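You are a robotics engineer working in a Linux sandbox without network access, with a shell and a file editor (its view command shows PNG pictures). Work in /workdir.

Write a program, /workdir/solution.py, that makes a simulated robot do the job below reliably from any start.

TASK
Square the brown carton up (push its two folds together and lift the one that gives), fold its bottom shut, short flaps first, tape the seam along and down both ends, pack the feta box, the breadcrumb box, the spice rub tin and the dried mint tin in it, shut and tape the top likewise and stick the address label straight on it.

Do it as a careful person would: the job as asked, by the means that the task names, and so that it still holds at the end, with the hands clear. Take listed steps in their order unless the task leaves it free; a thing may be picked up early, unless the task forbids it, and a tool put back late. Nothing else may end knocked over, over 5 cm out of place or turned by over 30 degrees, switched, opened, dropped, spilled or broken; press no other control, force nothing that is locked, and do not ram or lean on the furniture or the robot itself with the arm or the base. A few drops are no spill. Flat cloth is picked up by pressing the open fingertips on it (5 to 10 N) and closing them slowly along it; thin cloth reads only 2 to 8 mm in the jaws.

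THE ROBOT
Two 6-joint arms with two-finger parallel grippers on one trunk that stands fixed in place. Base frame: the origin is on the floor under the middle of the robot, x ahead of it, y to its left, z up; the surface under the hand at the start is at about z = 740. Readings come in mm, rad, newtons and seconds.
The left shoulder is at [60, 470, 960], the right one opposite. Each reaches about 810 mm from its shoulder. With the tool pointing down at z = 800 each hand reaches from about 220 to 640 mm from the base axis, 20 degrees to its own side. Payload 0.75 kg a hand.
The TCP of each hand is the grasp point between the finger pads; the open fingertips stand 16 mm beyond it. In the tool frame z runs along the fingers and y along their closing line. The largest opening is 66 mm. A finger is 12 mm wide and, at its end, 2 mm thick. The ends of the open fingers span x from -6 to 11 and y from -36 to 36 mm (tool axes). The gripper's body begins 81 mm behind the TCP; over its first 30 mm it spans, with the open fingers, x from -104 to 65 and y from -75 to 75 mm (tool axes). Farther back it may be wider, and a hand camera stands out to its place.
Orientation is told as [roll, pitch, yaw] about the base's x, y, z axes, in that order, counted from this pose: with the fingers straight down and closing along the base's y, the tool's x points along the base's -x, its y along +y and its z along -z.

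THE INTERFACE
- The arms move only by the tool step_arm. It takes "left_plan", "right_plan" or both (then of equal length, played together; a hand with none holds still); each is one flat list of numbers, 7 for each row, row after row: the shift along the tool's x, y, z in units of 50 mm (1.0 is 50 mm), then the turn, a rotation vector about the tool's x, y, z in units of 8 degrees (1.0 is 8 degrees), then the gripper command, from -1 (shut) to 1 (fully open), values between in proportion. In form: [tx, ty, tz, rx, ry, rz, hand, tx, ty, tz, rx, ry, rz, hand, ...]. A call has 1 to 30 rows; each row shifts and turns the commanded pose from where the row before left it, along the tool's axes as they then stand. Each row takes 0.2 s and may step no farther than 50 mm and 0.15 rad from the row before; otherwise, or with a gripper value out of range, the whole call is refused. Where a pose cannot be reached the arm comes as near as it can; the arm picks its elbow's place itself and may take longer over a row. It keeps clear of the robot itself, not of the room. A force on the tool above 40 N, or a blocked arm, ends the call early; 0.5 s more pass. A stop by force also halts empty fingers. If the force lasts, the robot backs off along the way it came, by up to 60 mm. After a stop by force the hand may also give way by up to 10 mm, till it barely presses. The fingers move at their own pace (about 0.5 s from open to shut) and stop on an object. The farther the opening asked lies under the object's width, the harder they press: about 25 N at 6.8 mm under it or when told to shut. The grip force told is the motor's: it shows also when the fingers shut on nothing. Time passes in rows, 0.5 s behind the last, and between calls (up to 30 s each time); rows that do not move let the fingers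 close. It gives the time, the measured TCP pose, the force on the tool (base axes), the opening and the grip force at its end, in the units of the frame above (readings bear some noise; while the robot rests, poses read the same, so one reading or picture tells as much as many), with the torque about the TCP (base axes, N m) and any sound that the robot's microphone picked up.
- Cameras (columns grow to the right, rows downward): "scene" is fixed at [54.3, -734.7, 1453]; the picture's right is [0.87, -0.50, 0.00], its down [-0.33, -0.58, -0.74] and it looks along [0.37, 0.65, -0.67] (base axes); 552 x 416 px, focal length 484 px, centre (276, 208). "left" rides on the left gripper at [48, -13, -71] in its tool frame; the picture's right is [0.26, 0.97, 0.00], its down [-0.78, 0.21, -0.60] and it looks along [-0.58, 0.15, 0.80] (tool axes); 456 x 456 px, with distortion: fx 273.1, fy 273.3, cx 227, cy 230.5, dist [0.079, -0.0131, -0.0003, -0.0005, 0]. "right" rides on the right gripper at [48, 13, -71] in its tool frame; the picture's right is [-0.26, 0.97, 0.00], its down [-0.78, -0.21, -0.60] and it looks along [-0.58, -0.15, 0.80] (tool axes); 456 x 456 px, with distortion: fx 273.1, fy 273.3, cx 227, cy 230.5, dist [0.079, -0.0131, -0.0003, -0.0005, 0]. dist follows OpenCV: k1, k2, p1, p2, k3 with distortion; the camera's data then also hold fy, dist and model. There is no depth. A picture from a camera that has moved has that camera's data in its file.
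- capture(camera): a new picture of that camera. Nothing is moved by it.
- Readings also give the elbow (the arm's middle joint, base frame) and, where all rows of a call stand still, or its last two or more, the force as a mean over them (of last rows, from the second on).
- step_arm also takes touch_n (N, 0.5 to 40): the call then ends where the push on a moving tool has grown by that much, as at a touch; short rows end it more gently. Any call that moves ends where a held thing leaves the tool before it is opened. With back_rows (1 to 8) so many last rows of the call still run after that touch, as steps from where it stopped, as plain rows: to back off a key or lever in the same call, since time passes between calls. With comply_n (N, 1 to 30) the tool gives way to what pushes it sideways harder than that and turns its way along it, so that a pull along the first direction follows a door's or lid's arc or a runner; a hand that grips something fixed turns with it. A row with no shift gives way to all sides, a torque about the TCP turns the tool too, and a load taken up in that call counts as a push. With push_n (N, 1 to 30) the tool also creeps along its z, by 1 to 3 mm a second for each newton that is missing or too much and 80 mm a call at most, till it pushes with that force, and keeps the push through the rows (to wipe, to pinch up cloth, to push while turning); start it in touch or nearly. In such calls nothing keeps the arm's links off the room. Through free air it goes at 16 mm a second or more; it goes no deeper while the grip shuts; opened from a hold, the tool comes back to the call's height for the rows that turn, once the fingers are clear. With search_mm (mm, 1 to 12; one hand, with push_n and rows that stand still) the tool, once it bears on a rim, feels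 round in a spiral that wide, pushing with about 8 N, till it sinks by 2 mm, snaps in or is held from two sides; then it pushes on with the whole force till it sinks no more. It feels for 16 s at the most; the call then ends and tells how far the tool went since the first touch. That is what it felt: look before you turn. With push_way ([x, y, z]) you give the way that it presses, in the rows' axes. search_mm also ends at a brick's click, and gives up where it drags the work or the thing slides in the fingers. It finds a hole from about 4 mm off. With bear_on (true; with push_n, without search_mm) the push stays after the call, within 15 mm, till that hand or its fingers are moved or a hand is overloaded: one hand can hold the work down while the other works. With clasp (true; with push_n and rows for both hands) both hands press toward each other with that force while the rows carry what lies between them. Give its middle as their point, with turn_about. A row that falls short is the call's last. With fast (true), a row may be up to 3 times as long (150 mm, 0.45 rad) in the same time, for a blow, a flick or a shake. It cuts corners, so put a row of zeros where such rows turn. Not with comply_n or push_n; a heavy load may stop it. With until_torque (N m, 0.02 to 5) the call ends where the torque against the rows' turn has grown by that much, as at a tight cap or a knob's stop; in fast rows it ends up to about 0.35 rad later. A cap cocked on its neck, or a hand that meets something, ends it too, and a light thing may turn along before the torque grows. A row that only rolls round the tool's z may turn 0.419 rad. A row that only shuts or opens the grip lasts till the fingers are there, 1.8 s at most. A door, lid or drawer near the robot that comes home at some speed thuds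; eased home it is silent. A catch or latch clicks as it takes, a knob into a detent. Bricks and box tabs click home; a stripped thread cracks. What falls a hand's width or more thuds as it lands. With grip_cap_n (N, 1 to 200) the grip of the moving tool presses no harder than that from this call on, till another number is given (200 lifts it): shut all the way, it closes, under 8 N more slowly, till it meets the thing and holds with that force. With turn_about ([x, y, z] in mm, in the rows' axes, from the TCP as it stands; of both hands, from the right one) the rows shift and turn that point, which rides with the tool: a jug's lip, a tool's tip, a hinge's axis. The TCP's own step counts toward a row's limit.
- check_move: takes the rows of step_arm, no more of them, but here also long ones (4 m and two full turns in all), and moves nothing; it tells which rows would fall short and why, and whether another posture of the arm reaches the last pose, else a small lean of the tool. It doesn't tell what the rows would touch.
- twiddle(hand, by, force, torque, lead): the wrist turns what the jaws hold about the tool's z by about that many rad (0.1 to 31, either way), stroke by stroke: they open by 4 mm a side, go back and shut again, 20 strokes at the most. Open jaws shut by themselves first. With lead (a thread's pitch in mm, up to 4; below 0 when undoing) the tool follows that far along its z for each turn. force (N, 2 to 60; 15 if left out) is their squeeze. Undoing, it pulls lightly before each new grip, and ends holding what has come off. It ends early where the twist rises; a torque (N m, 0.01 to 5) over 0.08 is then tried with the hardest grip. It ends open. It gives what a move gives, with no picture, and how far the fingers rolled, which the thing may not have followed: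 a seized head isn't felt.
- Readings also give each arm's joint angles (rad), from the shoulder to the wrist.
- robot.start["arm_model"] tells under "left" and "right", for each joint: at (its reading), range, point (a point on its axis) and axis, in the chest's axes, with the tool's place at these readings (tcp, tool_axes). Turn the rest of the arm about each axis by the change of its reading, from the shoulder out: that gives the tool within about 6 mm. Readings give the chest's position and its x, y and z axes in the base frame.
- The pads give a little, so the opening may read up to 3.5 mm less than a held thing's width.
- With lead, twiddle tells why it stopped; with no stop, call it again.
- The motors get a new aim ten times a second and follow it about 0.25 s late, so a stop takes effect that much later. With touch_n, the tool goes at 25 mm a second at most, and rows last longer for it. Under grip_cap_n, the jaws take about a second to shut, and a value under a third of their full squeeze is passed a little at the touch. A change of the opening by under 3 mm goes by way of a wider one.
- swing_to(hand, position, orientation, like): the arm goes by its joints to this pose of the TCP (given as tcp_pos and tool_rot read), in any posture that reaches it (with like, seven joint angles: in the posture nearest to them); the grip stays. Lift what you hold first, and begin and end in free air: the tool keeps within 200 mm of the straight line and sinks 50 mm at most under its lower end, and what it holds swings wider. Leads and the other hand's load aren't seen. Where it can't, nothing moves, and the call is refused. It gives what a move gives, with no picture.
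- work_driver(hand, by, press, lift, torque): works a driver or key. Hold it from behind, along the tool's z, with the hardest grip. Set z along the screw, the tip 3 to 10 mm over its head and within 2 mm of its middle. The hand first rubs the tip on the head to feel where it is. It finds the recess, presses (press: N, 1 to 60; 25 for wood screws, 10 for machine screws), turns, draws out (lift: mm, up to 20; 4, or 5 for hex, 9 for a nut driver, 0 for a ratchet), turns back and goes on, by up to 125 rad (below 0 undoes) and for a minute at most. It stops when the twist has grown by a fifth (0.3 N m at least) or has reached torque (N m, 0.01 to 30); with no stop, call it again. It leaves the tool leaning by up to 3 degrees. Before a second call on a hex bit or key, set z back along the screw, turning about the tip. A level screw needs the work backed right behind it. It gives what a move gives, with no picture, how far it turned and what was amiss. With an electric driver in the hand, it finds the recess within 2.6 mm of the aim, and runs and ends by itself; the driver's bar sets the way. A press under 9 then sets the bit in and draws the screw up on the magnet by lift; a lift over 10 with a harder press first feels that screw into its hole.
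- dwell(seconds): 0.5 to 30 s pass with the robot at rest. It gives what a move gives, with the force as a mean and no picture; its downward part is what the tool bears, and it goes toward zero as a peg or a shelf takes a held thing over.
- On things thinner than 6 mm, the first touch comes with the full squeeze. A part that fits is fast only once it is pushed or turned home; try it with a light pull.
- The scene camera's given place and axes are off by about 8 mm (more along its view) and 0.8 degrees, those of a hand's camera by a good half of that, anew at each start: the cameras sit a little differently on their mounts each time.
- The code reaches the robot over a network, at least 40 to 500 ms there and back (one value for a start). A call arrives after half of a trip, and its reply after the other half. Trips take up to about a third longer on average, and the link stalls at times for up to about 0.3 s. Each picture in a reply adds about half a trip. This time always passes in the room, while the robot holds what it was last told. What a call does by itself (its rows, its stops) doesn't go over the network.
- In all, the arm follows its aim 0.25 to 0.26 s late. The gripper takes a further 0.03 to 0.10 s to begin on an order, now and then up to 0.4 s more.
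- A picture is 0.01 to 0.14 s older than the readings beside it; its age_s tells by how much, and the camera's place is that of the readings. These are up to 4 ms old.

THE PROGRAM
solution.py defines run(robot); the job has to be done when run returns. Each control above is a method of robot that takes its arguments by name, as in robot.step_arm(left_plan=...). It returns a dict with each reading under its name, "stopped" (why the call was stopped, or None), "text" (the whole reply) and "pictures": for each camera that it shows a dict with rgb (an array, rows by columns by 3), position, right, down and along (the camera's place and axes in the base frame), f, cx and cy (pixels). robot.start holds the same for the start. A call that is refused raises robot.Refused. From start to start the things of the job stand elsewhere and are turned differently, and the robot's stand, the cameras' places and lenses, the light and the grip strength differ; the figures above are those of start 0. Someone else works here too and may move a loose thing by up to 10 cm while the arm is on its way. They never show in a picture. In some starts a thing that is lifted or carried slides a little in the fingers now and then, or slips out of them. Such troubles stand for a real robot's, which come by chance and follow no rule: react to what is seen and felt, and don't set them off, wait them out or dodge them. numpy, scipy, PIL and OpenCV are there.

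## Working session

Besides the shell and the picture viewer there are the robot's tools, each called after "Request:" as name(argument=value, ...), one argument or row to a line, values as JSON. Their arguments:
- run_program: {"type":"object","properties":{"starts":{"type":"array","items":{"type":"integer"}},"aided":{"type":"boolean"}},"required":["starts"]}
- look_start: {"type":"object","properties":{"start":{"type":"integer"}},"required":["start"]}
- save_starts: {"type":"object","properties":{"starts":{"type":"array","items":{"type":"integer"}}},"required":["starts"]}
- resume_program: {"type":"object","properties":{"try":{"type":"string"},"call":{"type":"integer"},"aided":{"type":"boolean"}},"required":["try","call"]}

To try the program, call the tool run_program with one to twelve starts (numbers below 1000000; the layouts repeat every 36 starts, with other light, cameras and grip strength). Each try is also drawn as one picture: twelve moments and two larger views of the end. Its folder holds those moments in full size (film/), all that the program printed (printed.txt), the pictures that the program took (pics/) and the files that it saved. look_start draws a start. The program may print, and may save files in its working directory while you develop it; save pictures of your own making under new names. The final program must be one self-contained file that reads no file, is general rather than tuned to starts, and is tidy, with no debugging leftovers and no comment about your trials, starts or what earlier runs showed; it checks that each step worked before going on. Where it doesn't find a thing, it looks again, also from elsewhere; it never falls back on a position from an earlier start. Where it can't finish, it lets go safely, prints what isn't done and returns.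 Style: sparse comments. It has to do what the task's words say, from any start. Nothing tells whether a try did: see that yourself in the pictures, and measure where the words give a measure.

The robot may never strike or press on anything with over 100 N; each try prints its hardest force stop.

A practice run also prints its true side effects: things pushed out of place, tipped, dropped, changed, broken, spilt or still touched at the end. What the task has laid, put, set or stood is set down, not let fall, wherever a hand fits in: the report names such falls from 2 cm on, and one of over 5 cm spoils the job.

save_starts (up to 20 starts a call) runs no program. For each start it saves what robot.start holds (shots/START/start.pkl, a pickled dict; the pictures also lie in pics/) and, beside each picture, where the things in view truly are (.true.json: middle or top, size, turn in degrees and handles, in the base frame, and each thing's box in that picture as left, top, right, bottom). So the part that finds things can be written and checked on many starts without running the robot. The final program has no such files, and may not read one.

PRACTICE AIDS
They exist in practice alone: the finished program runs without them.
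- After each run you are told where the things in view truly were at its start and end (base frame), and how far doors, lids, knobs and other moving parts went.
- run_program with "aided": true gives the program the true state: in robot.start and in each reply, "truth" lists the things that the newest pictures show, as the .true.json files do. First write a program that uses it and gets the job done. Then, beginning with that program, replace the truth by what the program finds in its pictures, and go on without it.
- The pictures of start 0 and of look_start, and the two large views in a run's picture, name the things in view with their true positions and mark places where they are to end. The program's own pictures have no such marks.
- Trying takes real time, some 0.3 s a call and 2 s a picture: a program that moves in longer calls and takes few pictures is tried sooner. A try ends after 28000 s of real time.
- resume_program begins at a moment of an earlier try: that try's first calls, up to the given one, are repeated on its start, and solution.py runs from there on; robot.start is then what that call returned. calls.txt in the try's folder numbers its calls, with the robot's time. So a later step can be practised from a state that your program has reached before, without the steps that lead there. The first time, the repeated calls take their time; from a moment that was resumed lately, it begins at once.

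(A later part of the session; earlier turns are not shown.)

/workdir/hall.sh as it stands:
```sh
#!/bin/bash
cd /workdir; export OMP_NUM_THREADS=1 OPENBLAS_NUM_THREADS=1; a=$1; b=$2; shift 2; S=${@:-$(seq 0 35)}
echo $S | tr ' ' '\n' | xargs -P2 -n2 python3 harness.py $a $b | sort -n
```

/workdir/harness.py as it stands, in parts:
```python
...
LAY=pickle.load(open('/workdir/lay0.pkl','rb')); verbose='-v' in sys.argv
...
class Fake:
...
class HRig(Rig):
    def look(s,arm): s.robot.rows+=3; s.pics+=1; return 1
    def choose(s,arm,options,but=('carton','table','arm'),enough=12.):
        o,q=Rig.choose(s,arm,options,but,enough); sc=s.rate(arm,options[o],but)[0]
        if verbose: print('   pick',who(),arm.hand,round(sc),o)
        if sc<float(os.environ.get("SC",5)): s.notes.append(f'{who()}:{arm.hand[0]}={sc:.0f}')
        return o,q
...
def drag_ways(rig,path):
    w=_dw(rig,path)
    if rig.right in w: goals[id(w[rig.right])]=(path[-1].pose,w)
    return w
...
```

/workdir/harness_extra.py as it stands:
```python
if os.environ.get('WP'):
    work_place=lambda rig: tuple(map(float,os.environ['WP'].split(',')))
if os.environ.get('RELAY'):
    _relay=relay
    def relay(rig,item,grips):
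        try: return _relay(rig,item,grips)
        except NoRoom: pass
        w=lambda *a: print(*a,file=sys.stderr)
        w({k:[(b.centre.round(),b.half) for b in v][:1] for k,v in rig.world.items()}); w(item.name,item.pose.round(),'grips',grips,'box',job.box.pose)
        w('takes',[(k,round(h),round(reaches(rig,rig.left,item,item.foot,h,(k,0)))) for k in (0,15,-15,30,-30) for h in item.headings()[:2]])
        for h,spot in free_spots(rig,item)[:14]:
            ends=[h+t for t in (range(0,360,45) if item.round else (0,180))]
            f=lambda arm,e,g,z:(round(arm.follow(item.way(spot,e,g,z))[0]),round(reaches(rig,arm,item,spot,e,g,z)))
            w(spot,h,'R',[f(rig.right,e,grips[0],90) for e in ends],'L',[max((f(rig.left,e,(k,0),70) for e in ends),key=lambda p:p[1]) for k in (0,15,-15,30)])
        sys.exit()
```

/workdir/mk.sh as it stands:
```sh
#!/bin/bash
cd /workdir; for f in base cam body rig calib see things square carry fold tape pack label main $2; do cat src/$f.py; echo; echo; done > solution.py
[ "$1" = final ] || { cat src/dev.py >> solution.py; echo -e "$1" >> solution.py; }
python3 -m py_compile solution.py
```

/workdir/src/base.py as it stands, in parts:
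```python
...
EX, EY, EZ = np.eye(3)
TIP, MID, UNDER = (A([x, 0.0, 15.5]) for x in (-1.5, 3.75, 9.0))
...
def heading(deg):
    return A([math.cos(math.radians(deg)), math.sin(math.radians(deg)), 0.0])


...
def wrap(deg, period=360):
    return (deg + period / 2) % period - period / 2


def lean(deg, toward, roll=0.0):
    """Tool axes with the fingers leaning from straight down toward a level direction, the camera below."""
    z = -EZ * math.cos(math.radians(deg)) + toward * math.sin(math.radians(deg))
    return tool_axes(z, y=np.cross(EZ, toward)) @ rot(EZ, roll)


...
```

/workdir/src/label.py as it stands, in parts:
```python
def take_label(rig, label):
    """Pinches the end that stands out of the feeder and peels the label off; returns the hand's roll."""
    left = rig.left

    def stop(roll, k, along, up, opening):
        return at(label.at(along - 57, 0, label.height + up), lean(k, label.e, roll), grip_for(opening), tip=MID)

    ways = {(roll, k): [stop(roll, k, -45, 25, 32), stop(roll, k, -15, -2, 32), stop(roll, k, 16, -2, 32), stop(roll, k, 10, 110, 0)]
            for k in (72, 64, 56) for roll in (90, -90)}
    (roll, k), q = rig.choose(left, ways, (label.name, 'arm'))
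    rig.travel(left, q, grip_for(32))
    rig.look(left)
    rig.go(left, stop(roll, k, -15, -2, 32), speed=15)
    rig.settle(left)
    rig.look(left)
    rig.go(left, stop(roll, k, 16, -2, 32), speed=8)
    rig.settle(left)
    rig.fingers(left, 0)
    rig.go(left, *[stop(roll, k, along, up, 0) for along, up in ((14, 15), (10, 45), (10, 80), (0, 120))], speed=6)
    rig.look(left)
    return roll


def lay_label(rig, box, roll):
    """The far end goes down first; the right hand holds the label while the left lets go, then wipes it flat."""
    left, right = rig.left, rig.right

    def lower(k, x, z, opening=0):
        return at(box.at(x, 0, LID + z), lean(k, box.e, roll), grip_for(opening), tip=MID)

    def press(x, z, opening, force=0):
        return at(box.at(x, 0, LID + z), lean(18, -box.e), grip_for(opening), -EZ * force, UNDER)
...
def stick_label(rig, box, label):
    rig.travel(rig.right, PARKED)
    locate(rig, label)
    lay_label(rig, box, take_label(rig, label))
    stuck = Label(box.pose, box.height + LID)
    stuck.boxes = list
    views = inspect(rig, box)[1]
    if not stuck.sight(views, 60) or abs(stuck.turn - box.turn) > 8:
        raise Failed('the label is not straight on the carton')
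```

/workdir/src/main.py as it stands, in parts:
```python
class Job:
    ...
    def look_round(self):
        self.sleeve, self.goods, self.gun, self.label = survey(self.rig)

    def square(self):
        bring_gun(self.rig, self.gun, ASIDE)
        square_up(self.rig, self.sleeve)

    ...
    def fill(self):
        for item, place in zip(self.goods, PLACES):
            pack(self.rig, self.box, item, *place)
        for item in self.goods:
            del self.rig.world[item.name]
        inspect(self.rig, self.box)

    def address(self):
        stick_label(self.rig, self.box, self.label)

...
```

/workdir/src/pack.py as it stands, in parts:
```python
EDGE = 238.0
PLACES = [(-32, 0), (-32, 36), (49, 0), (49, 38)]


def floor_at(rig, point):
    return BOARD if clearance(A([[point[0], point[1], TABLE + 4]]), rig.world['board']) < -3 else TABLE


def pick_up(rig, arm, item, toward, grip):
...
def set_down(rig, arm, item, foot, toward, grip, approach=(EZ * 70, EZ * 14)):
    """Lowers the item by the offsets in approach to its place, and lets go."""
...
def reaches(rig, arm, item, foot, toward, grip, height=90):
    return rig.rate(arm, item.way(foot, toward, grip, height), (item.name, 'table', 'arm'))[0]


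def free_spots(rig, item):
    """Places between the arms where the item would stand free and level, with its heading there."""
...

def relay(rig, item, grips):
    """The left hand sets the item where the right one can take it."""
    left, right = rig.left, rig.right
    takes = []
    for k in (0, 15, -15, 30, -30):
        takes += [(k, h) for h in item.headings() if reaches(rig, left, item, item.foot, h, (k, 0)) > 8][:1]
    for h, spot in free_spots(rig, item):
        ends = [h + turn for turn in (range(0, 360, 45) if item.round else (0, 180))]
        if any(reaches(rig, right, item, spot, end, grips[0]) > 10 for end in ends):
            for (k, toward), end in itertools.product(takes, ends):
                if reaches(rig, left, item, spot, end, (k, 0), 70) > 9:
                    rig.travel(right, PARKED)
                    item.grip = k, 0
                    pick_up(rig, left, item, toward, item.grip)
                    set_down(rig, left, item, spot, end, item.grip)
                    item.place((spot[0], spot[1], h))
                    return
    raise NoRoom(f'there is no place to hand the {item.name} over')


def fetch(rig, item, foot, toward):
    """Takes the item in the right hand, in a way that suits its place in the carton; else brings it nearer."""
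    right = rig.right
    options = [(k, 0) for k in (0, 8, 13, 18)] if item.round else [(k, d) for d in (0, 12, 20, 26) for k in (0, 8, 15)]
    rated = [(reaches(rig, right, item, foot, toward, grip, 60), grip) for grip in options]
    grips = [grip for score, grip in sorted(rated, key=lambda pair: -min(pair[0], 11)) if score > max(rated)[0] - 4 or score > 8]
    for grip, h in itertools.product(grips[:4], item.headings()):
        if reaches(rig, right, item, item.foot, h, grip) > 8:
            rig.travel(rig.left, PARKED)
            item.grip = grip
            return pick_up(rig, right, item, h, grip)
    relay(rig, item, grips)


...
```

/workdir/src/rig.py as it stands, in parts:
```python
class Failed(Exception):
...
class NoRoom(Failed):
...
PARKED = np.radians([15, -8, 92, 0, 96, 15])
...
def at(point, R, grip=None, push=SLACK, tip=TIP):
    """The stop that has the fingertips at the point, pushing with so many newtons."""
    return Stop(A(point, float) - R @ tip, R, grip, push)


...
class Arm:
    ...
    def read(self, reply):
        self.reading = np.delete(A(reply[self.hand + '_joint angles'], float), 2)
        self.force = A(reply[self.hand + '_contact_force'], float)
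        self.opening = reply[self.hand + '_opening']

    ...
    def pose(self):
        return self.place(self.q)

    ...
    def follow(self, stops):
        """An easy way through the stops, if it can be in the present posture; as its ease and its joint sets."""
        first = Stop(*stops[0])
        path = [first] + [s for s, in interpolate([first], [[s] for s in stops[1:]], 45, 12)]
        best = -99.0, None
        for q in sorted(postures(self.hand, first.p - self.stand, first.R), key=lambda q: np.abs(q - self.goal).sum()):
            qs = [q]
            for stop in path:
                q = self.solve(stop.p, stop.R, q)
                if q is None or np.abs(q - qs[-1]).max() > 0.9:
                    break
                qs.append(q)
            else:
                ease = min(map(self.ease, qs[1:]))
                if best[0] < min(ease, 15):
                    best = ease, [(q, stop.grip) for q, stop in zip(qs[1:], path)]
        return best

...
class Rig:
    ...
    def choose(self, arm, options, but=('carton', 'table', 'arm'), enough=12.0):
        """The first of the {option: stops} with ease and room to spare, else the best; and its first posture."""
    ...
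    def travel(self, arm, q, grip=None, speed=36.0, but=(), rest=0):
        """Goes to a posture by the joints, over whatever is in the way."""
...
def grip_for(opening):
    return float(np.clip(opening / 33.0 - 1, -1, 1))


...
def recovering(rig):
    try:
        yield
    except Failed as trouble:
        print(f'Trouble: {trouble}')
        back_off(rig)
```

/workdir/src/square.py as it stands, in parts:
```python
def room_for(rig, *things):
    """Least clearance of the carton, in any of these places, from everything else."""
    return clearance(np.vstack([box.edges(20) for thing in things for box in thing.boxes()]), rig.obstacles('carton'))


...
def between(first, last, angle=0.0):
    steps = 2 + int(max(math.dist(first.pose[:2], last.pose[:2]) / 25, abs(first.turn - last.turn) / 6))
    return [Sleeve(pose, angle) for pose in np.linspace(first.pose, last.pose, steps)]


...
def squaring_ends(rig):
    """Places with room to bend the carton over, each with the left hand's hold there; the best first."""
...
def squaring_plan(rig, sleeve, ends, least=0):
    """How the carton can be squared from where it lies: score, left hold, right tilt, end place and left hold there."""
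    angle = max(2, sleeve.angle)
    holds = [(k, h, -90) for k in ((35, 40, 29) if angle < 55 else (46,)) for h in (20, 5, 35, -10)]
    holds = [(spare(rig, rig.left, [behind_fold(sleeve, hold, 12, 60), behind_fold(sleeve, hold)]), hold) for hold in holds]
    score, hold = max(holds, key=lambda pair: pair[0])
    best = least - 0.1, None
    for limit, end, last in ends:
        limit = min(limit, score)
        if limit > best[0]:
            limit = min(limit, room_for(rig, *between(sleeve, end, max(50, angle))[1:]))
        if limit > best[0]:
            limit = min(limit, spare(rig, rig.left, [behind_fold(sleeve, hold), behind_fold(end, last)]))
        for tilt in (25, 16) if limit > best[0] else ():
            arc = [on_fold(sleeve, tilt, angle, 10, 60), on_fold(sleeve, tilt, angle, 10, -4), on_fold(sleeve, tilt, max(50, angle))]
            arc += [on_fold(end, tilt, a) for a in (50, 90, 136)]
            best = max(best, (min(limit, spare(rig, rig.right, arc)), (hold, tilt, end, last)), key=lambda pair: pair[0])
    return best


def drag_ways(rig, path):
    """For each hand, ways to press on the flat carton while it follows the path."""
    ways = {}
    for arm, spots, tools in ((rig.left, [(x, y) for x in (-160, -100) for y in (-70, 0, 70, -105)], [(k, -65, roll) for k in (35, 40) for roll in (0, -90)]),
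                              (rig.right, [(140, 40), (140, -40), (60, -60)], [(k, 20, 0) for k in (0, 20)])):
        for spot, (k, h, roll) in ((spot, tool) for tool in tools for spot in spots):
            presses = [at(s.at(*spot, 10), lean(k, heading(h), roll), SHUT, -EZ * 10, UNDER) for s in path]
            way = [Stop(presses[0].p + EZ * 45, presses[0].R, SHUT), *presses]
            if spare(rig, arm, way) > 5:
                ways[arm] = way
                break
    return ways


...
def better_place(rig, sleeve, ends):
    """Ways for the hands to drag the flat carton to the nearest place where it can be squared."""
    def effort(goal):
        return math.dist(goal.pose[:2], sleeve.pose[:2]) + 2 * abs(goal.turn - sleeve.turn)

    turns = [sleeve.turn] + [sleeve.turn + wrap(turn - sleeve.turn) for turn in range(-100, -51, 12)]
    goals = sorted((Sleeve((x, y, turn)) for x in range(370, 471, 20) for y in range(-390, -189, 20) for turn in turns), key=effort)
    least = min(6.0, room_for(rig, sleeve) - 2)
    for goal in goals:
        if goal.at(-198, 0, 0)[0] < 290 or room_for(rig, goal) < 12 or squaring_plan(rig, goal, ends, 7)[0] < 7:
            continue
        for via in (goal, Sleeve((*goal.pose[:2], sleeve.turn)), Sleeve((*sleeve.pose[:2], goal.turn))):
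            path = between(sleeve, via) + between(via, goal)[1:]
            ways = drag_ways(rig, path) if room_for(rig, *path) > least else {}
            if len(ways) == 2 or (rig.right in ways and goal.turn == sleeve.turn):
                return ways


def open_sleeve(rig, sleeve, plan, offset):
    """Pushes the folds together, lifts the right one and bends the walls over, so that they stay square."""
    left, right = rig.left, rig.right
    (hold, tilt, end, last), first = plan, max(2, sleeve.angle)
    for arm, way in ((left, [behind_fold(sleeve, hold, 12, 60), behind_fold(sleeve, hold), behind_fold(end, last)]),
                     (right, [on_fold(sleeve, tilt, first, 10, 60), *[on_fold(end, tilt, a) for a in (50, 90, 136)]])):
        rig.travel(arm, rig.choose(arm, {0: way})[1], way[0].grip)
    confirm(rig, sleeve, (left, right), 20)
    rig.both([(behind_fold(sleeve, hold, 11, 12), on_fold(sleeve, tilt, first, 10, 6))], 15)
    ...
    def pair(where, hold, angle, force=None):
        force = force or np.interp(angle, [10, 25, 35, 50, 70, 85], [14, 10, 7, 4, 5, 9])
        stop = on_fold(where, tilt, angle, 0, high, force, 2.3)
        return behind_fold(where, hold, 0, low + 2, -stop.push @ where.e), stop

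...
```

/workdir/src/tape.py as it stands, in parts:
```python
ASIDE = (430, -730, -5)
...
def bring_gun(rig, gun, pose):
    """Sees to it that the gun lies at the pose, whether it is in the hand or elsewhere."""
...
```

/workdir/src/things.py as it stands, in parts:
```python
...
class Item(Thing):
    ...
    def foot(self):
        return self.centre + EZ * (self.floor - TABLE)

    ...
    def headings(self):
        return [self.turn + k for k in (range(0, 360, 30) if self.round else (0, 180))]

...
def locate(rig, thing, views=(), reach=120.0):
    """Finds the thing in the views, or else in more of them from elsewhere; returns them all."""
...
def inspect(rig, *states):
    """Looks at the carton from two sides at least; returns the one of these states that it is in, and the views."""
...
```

```bash
cd /workdir && python3 - <<'E'
s=open('src/pack.py').read()
a=s.index('def relay')
s=s[:a]+'''def next_move(rig, item, foot, toward):
    """Hand, heading, grip and (for the left hand) the spot at which the right one can take over; or None."""
    left, right = rig.left, rig.right
    options = [(k, 0) for k in (0, 8, 13, 18)] if item.round else [(k, d) for d in (0, 12, 20, 26) for k in (0, 8, 15)]
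    rated = [(reaches(rig, right, item, foot, toward, grip, 60), grip) for grip in options]
    grips = [grip for score, grip in sorted(rated, key=lambda pair: -min(pair[0], 11)) if score > max(rated)[0] - 4 or score > 8]
    for grip, h in itertools.product(grips[:4], item.headings()):
        if reaches(rig, right, item, item.foot, h, grip) > 8:
            return right, h, grip, None
    takes = []
    for k in (0, 15, -15, 30, -30):
        takes += [(k, h) for h in item.headings() if reaches(rig, left, item, item.foot, h, (k, 0)) > 8][:1]
    for h, spot in free_spots(rig, item):
        ends = [h + turn for turn in (range(0, 360, 45) if item.round else (0, 180))]
        if any(reaches(rig, right, item, spot, end, grips[0]) > 10 for end in ends):
            for (k, h), end in itertools.product(takes, ends):
                if reaches(rig, left, item, spot, end, (k, 0), 70) > 9:
                    return left, h, (k, 0), (spot, end)


def place_for(box, item, packed):
    """Foot and heading in the carton: the boxes are stacked at its front, the tins at its back."""
    height = sum(other.size[2] for other in packed if other.round == item.round)
    return box.at(0, 49 if item.round else -32, 4 + height - box.height), box.turn + 90


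def put_in(rig, box, item, foot, toward):
    rim, inward = box.at(0, 0, 0)[2] - foot[2], box.n * (-1 if item.round else 1)
    over = [EZ * (rim + 85) + inward * 14, EZ * (rim + 14) + inward * 14, EZ * (rim - 6) + inward * 12, EZ * (rim - 10)]
    set_down(rig, rig.right, item, foot, toward, item.grip, over + [EZ * 12] * int(rim > 30))
    locate(rig, item, [rig.look(rig.right)], 60)
    return math.dist(item.foot, foot) < 20


def pack(rig, box, item, packed):
    left, right = rig.left, rig.right
    for _ in range(9):
        place = place_for(box, item, packed)
        with recovering(rig):
            if left.load:
                set_down(rig, left, item, item.foot, item.turn, item.grip)
            if not right.load:
                move = next_move(rig, item, *place)
                if not move:
                    raise NoRoom(f'the {item.name} is out of reach')
                arm, toward, item.grip, spot = move
                rig.travel(left if arm is right else right, PARKED)
                pick_up(rig, arm, item, toward, item.grip)
                if spot:
                    set_down(rig, left, item, *spot, item.grip)
                    continue
            if put_in(rig, box, item, *place):
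                return
        if not left.load and not right.load:
            item.floor = floor_at(rig, item.centre)
            locate(rig, item, reach=200)
        inspect(rig, box)
    raise Failed(f'the {item.name} is not in the carton')


def pack_all(rig, box, goods):
    """In the given order, unless one has to make room for another."""
    packed = []
    while len(packed) < len(goods):
        rest = [item for item in goods if item not in packed]
        item = next((item for item in rest if next_move(rig, item, *place_for(box, item, packed))), rest[0])
        pack(rig, box, item, packed)
        packed.append(item)
    for item in goods:
        del rig.world[item.name]
    inspect(rig, box)
'''
s=s.replace("PLACES = [(-32, 0), (-32, 36), (49, 0), (49, 38)]\n","")
open('src/pack.py','w').write(s)
s=open('src/main.py').read()
a=s.index("        for item, place in zip"); b=s.index("\n    def address")
s=s[:a]+"        pack_all(self.rig, self.box, self.goods)\n"+s[b:]
open('src/main.py','w').write(s)
E
time ./hall.sh 3 7 0 9 15 18 29 35; cat > /tmp/d11.py <<'E'
import sys; sys.argv=['h','0','0']
exec(open('/workdir/harness.py').read())
L=dict(LAY[11]); robot=Fake(); rig=HRig(robot); rig.notes=[]; rig.bad={}; rig.pics=0; job=Job(rig); job.look_round(); sleeve=job.sleeve; bring_gun(rig,job.gun,ASIDE)
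ends=squaring_ends(rig); print([(round(sc),*e.at(-198,0,0)[:2].round().astype(int).tolist()) for sc,e,h in ends])
turns = [sleeve.turn] + [sleeve.turn + wrap(turn - sleeve.turn) for turn in range(-100, -39, 12)]
for goal in (Sleeve((x, y, turn)) for x in range(370, 471, 20) for y in range(-390, -189, 20) for turn in turns):
    if goal.at(-198, 0, 0)[0] < 290 or room_for(rig, goal) < 12 or squaring_plan(rig, goal, ends, 7)[0] < 7: continue
    out=[]
    for via in (goal, Sleeve((*goal.pose[:2], sleeve.turn)), Sleeve((*sleeve.pose[:2], goal.turn))):
        path = between(sleeve, via) + between(via, goal)[1:]
        out.append((round(room_for(rig,*path)),[a.hand for a in drag_ways(rig,path)]))
    print(goal.pose,out)
print(room_for(rig,sleeve))
E
python3 /tmp/d11.py
```

```text
0 ok t=716 p=55 cpu=8 set_down:r=2
9 ok t=719 p=55 cpu=9 set_down:r=4
15 ok t=706 p=55 cpu=9 set_down:r=4
18 ok t=706 p=55 cpu=8 set_down:r=4
29 ok t=677 p=52 cpu=8 clasp_and_turn:r=4 set_down:r=4 set_down:r=4
35 ok t=709 p=55 cpu=8
[(8, 315, -175), (7, 350, -172), (6, 305, -198), (6, 340, -150), (-3, 395, -148), (-9, 405, -95), (-11, 405, -122), (-15, 375, -135)]
[ 370. -370.  -76.] [(-2, ['right']), (4, ['right']), (-5, ['right'])]
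[ 370. -350.  -88.] [(-4, ['right']), (4, ['right']), (-10, ['right'])]
[ 370. -350.  -76.] [(-2, ['right']), (4, ['right']), (-5, ['right'])]
[ 370. -330.  -88.] [(-3, ['right']), (4, ['right']), (-10, ['right'])]
[ 370. -330.  -76.] [(-2, ['right']), (4, ['right']), (-5, ['right'])]
[ 370. -310.  -76.] [(-1, ['left', 'right']), (4, ['right']), (-5, ['right'])]
[ 390. -350.  -76.] [(-4, ['right']), (4, ['right']), (-5, ['right'])]
[ 390. -350.  -64.] [(-3, ['right']), (4, ['right']), (-5, ['right'])]
[ 390. -330.  -76.] [(-4, ['right']), (4, ['right']), (-5, ['right'])]
[ 390. -330.  -64.] [(-3, ['left', 'right']), (4, ['right']), (-5, ['right'])]
[ 390. -310.  -76.] [(-4, ['left', 'right']), (4, ['right']), (-5, ['right'])]
[ 390. -310.  -64.] [(-2, ['left', 'right']), (4, ['right']), (-5, ['right'])]
[ 410. -350.  -76.] [(-4, ['right']), (4, ['right']), (-5, ['right'])]
[ 410. -350.  -64.] [(-4, ['right']), (4, ['right']), (-5, ['right'])]
[ 410. -330.  -76.] [(-5, ['right']), (4, ['right']), (-5, ['right'])]
[ 410. -330.  -64.] [(-4, ['right']), (4, ['right']), (-5, ['right'])]
[ 410. -310.  -76.] [(-5, ['right']), (4, ['right']), (-5, ['right'])]
[ 410. -310.  -64.] [(-3, ['left', 'right']), (4, ['right']), (-5, ['right'])]
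[ 430. -330.  -76.] [(-5, ['right']), (-4, ['right']), (-5, ['right'])]
[ 430. -330.  -64.] [(-5, ['right']), (-4, ['right']), (-5, ['right'])]
[ 430. -310.  -76.] [(-5, ['right']), (-4, ['right']), (-5, ['right'])]
[ 430. -310.  -64.] [(-4, ['left', 'right']), (-4, ['right']), (-5, ['right'])]
3.9740959761137398
real	0m33.822s
user	0m50.629s
sys	0m0.666s
```

```bash
cd /workdir && python3 - <<'E'
s=open('src/square.py').read()
a=s.index('    least = min(6.0, room_for'); b=s.index('def open_sleeve')
s=s[:a]+'''    goals = (g for g in goals if g.at(-198, 0, 0)[0] > 290 and room_for(rig, g) > 12 and squaring_plan(rig, g, ends, 7)[1])
    goals, least = list(itertools.islice(goals, 24)), min(6.0, room_for(rig, sleeve) - 2)

    def ways_between(first, last):
        path = between(first, last)
        ways = drag_ways(rig, path) if room_for(rig, *path) > least else {}
        return ways if len(ways) == 2 or (rig.right in ways and first.turn == last.turn) else None

    for shift in ((0, 0), (0, -30), (-30, 0), (-25, -45), (-25, -80), (-50, -60), (0, 30)):
        via = Sleeve(sleeve.pose + (*shift, 0))
        first = ways_between(sleeve, via)
        for ways in filter(None, (ways_between(via, goal) for goal in goals if first or not any(shift))):
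            return first if any(shift) else ways


'''+s[b:]
s=s.replace("for y in (-70, 0, 70, -105)]","for y in (-70, 0, 70, -105, 105)]")
open('src/square.py','w').write(s)

s=open('src/label.py').read()
s=s.replace('''    def stop(roll, k, along, up, opening):
        return at(label.at(along - 57, 0, label.height + up), lean(k, label.e, roll), grip_for(opening), tip=MID)

    ways = {(roll, k): [stop(roll, k, -45, 25, 32), stop(roll, k, -15, -2, 32), stop(roll, k, 16, -2, 32), stop(roll, k, 10, 110, 0)]
            for k in (72, 64, 56) for roll in (90, -90)}
    (roll, k), q = rig.choose(left, ways, (label.name, 'arm'))
''','''    def stop(along, up, opening, option=None):
        skew, k, roll = option or pick
        return at(label.at(along - 57, 0, label.height + up), lean(k, heading(label.turn + skew), roll), grip_for(opening), tip=MID)

    ways = {option: [stop(*point, option) for point in ((-30, 25, 32), (-15, -2, 32), (16, -2, 32), (10, 110, 0))]
            for option in itertools.product((0, -8, -16, -24), (72, 64), (90, -90))}
    pick, q = rig.choose(left, ways, (label.name, 'arm'), enough=8)
''')
s=s.replace("stop(roll, k, ","stop(").replace("    return roll\n","    return pick\n").replace("returns the hand's roll","returns how the hand holds it")
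s=s.replace("def lay_label(rig, box, roll):","def lay_label(rig, box, skew, roll):").replace("lean(k, box.e, roll)","lean(k, heading(box.turn + skew), roll)")
s=s.replace("    lay_label(rig, box, take_label(rig, label))","    skew, _, roll = take_label(rig, label)\n    lay_label(rig, box, skew, roll)")
open('src/label.py','w').write(s)
E
time ./hall.sh 1 10 11 2 8 23 14 19 26 29 0 16
```

```text
0 ok t=1025 p=76 cpu=11 drag2[-13 -16  18] (29,35)/25>[ 340 -150](44,20) set_down:r=2 pin_aside:l:lim=-1
2 ok t=1044 p=76 cpu=11 drag2[-58 -28   4] (35,35)/25>[ 315 -175](50,20) set_down:r=2 lay_label:l=1 open_sleeve:l:feta b=1 pin_aside:l:lim=-1 lay_label:hands=-7
8 ok t=1015 p=76 cpu=11 drag2[-9  2 16] (40,35)/25>[405 -95](44,5) set_down:r=2 set_down:r=2 pin_aside:l:lim=-1
11 ok t=1059 p=80 cpu=17 drag2[-30   0   0] drag2[  0 -30   0] drag2[-43 -82 -60] (35,20)/25>[ 315 -175](44,5) set_down:r=4 open_sleeve:l:board=2 pin_aside:l:lim=-1
14 ok t=1017 p=76 cpu=11 drag2[ -6 -23   0] (29,20)/25>[405 -95](44,5) set_down:r=-1 lay_label:l=2 open_sleeve:l:feta b=-1 pin_aside:l:lim=-1
16 ok t=1024 p=76 cpu=11 drag1[-45 -82   0] (35,35)/25>[ 315 -175](44,5) set_down:r=2 open_sleeve:l:feta b=1 pin_aside:l:lim=-1
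19 ok t=1030 p=77 cpu=9 (40,35)/25>[ 405 -122](50,5) set_down:r=2 pin_aside:l:lim=-1
23 ok t=1034 p=77 cpu=9 (35,20)/25>[405 -95](44,5) set_down:r=2 pin_aside:l:lim=-1
26 ok t=1045 p=76 cpu=10 drag1[-39  39   0] (40,20)/25>[ 375 -135](44,5) set_down:r=2 set_down:r=2 lay_label:l=1 pin_aside:l:lim=-1 lay_label:hands=-7
29 ok t=996 p=73 cpu=10 drag1[-107  -15    0] (35,20)/25>[ 315 -175](44,5) clasp_and_turn:r=4 set_down:r=4 set_down:r=4 pin_aside:l:lim=-4
real	1m2.002s
user	1m49.:00s
sys	0m0.955s
```

```bash
cd /workdir && sed -i 's/\[behind_fold(sleeve, hold, 12, 60), behind_fold(sleeve, hold)\]/[behind_fold(sleeve, hold, 12, 60), behind_fold(sleeve, hold, 11, -1)]/' src/square.py && sed -i 's/stops\[1:\]\], 45, 12)\]/stops[1:]], 35, 12)]/' src/rig.py && sed -i "s/if verbose: print('   pick',who(),arm.hand,round(sc),o)/if verbose: print('   pick',who(),arm.hand,round(sc),o,np.degrees(q).round())/" harness.py && python3 harness.py 0 10 25 -v | cut -c1-150
```

```text
   pick survey right 16 (0, 35, 0) [ 15.  39.  39.   0. 102. -20.]
   pick survey right 45 (0, 25, 0) [ 27.  -3. 101.   0.  81.   2.]
   pick survey right 45 (0, -10, 0) [-11.  -8. 107.   0.  81.  -1.]
   pick reach_gun right 13 0 [-29.   1. 143.  92.  18.  65.]
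   pick reach_gun right 24 0 [-53.  24. 126.  88.  28.  52.]
   pick open_sleeve left 13 0 [50. 46. 73.  6. 26. 80.]
   pick open_sleeve right 44 0 [ -10.   26.  106.   30.   57. -119.]
   pick square_up right 54 (28, 26.318796673246986, 0) [ 31. -39. 124.  -2.  67.   5.]
   pick square_up left 19 (38, -64.8001109247242, 0) [66. 37. 42. -1. 63.  2.]
   pick clasp_and_turn left 25 (0, 0, 1) [ 46.  37.  89. -83. -36.  62.]
   pick clasp_and_turn right 12 180 [-17.  35. 117.  80.  95. -63.]
   pick stand_up right 57 (28, 37.36075856896095, 0) [ 41. -35. 121.  -2.  67.   4.]
   pick stand_up left 47 (38, -64.0065426834237, 0) [66. 17. 74. -1. 51.  2.]
   pick fold_short_flaps left 21 (58, 10, 0) [ 73.  24.  89. -65.  29.  80.]
   pick fold_short_flaps right 21 (44, 156, 30) [  2.  29.  73.  43.  90. -77.]
   pick crease_short_flap right 9 45 [ 14.  22.  79.  22.  89. -71.]
   pick back_left_wall left 26 (90, 0) [ 75.  40. 108.  27. -60. -14.]
   pick crease_short_flap right 8 45 [ 61.  20.  82. -22.  88. 161.]
   pick fold_flaps right 57 (28, 37.36075856896095, 0) [ 41. -35. 121.  -2.  67.   4.]
   pick fold_flaps left 47 (38, -64.0065426834237, 0) [66. 17. 74. -1. 51.  2.]
   pick reach_long_flap right 43 (48, 163) [  16.  -11.  117.   48.   83. -105.]
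   pick reach_long_flap left 14 (56, -4) [56. 34. 58. -1. 31.  1.]
   pick fold_flaps right 57 (28, 37.36075856896095, 0) [ 41. -35. 121.  -2.  67.   4.]
   pick fold_flaps left 47 (38, -64.0065426834237, 0) [66. 17. 74. -1. 51.  2.]
   pick hold_seam left 22 (54, 0) [ 69.  41.  51. -23.  37.  29.]
   pick reach_gun right 24 0 [-53.  13. 125.  68.  31.  75.]
   pick aim_gun right 23 0 [  7.  -8.  94.  27.  50. -42.]
   pick pin_aside left 13 (56, -46) [ 50.  49.  48.  52.  52. -70.]
   pick reach_gun right 24 0 [-53.  24. 126.  88.  28.  52.]
   pick tape_seam right 57 (28, 37.36075856896095, 0) [ 41. -35. 121.  -2.  67.   4.]
   pick tape_seam left 47 (38, -64.0065426834237, 0) [66. 17. 74. -1. 51.  2.]
   pick clasp_and_turn left 20 (180, 0, 1) [ 74.  32. 103.  43. -31. 149.]
   pick clasp_and_turn right 8 180 [ -2.  51.  62.  48. 111.  50.]
   pick turn_over right 43 (28, 37.36075856896095, 0) [ 41. -34. 135.  -2.  51.   5.]
   pick turn_over left 35 (28, -64.0065426834237, 0) [66. 30. 58. -1. 64.  2.]
   pick spread_long_flaps left 7 (52, -20) [ 57.  43.  55.  23.  33. -29.]
   pick spread_long_flaps right 44 (20, 180) [  32.    4.  104.   21.   75. -102.]
   pick open_wide right 43 (28, 37.36075856896095, 0) [ 41. -34. 135.  -2.  51.   5.]
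   pick open_wide left 35 (28, -64.0065426834237, 0) [66. 30. 58. -1. 64.  2.]
   pick pick_up left 18 0 [ 31.  25.  92.  -0.  63. 119.]
   pick set_down left 20 0 [ 65.  37.  77.  -0.  66. 155.]
   pick pick_up right 16 0 [ 67.  47.  54.   0.  79. -23.]
   pick set_down right 42 0 [37. 15. 89.  0. 76. -1.]
   pick pick_up left 22 0 [ 38.  11. 113.  -0.  56. 126.]
   pick set_down left 18 0 [ 65.  37.  76.  -0.  67. 155.]
   pick pick_up right 22 0 [ 66.  41.  65.   0.  75. -24.]
   pick set_down right 12 0 [37. 10. 95.  0. 74. -1.]
   pick pick_up left 20 0 [42. 36. 72. -0. 72. 40.]
   pick set_down left 26 0 [ 62.  39.  73.  -0.  69. 122.]
   pick pick_up right 27 0 [64. 34. 78. -1. 55.  5.]
   pick set_down right 2 0 [37. 12. 94.  0. 61. -1.]
   pick pick_up left 24 0 [50. 23. 94. -0. 63. 48.]
   pick set_down left 26 0 [ 62.  39.  72.  -0.  69. 122.]
   pick pick_up right 25 0 [64. 37. 71. -1. 64.  4.]
   pick set_down right 11 0 [37. 15. 89.  0. 68. -1.]
   pick pack_all right 43 (28, 37.36075856896095, 0) [ 41. -34. 135.  -2.  51.   5.]
   pick pack_all left 35 (28, -64.0065426834237, 0) [66. 30. 58. -1. 64.  2.]
   pick fold_short_flaps left 20 (58, 10, 0) [ 73.  31.  94. -87.  26. 104.]
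   pick fold_short_flaps right 31 (44, 156, 30) [  2.  34.  80.  43.  81. -85.]
   pick crease_short_flap right 41 45 [ 14.  26.  87.  22.  78. -76.]
   pick back_left_wall left 14 (90, 0) [ 75.  53. 103.  25. -68. -10.]
   pick crease_short_flap right 8 45 [ 61.  25.  90. 157. -76. -14.]
   pick fold_flaps right 43 (28, 37.36075856896095, 0) [ 41. -34. 135.  -2.  51.   5.]
   pick fold_flaps left 35 (28, -64.0065426834237, 0) [66. 30. 58. -1. 64.  2.]
   pick reach_long_flap right 35 (48, 163) [  11.   -8.  141.   52.   69. -129.]
   pick reach_long_flap left 18 (56, -34) [ 42.  49.  56.  56.  45. -75.]
   pick fold_flaps right 43 (28, 37.36075856896095, 0) [ 41. -34. 135.  -2.  51.   5.]
   pick fold_flaps left 35 (28, -64.0065426834237, 0) [66. 30. 58. -1. 64.  2.]
   pick hold_seam left 14 (54, 0) [ 69.  44.  60. -32.  26.  40.]
   pick reach_gun right 24 0 [-53.  13. 125.  68.  31.  75.]
   pick aim_gun right 8 0 [  7.  -7. 108.  35.  37. -53.]
   pick pin_aside left 13 (56, -46) [  50.   54.   54. -121.  -46.   99.]
   pick reach_gun right 20 0 [-29.  16. 144. 131.  24.  24.]
   pick tape_seam right 43 (28, 37.36075856896095, 0) [ 41. -34. 135.  -2.  51.   5.]
   pick tape_seam left 35 (28, -64.0065426834237, 0) [66. 30. 58. -1. 64.  2.]
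   pick stick_label left 43 (28, -38.20091194112148, 0) [40. 13. 92. -1. 47.  2.]
   pick take_label left 16 (0, 72, 90) [ 61.  47.  88. -97.  57.  43.]
   pick lay_label left 12 72 [ 69.  46.  63. -91.  17.   7.]
   pick lay_label right 46 0 [  24.   20.   94.   19.   71. -111.]
   pick stick_label right 43 (28, 37.36075856896095, 0) [ 41. -34. 135.  -2.  51.   5.]
   pick stick_label left 35 (28, -64.0065426834237, 0) [66. 30. 58. -1. 64.  2.]
25 ok t=1028 p=77 cpu=9 (35,35)/25>[405 -95](44,5) set_down:r=2 pin_aside:l:lim=-1
```

```bash
cd /workdir && sed -i 's/if best\[0\] < min(ease, 15):/if best[0] < min(ease, 10.5):/' src/rig.py && ./hall.sh 0 10 25 2 && ./mk.sh 'LAST=3\nSTAY=1'
```

```text
2 ok t=1046 p=76 cpu=11 drag2[-78 -28  16] (35,35)/25>[ 315 -175](50,20) set_down:r=2 lay_label:l=1 pin_aside:l:lim=-1 lay_label:hands=-7
25 ok t=1028 p=77 cpu=9 (35,35)/25>[405 -95](44,5) set_down:r=2 pin_aside:l:lim=-1
```

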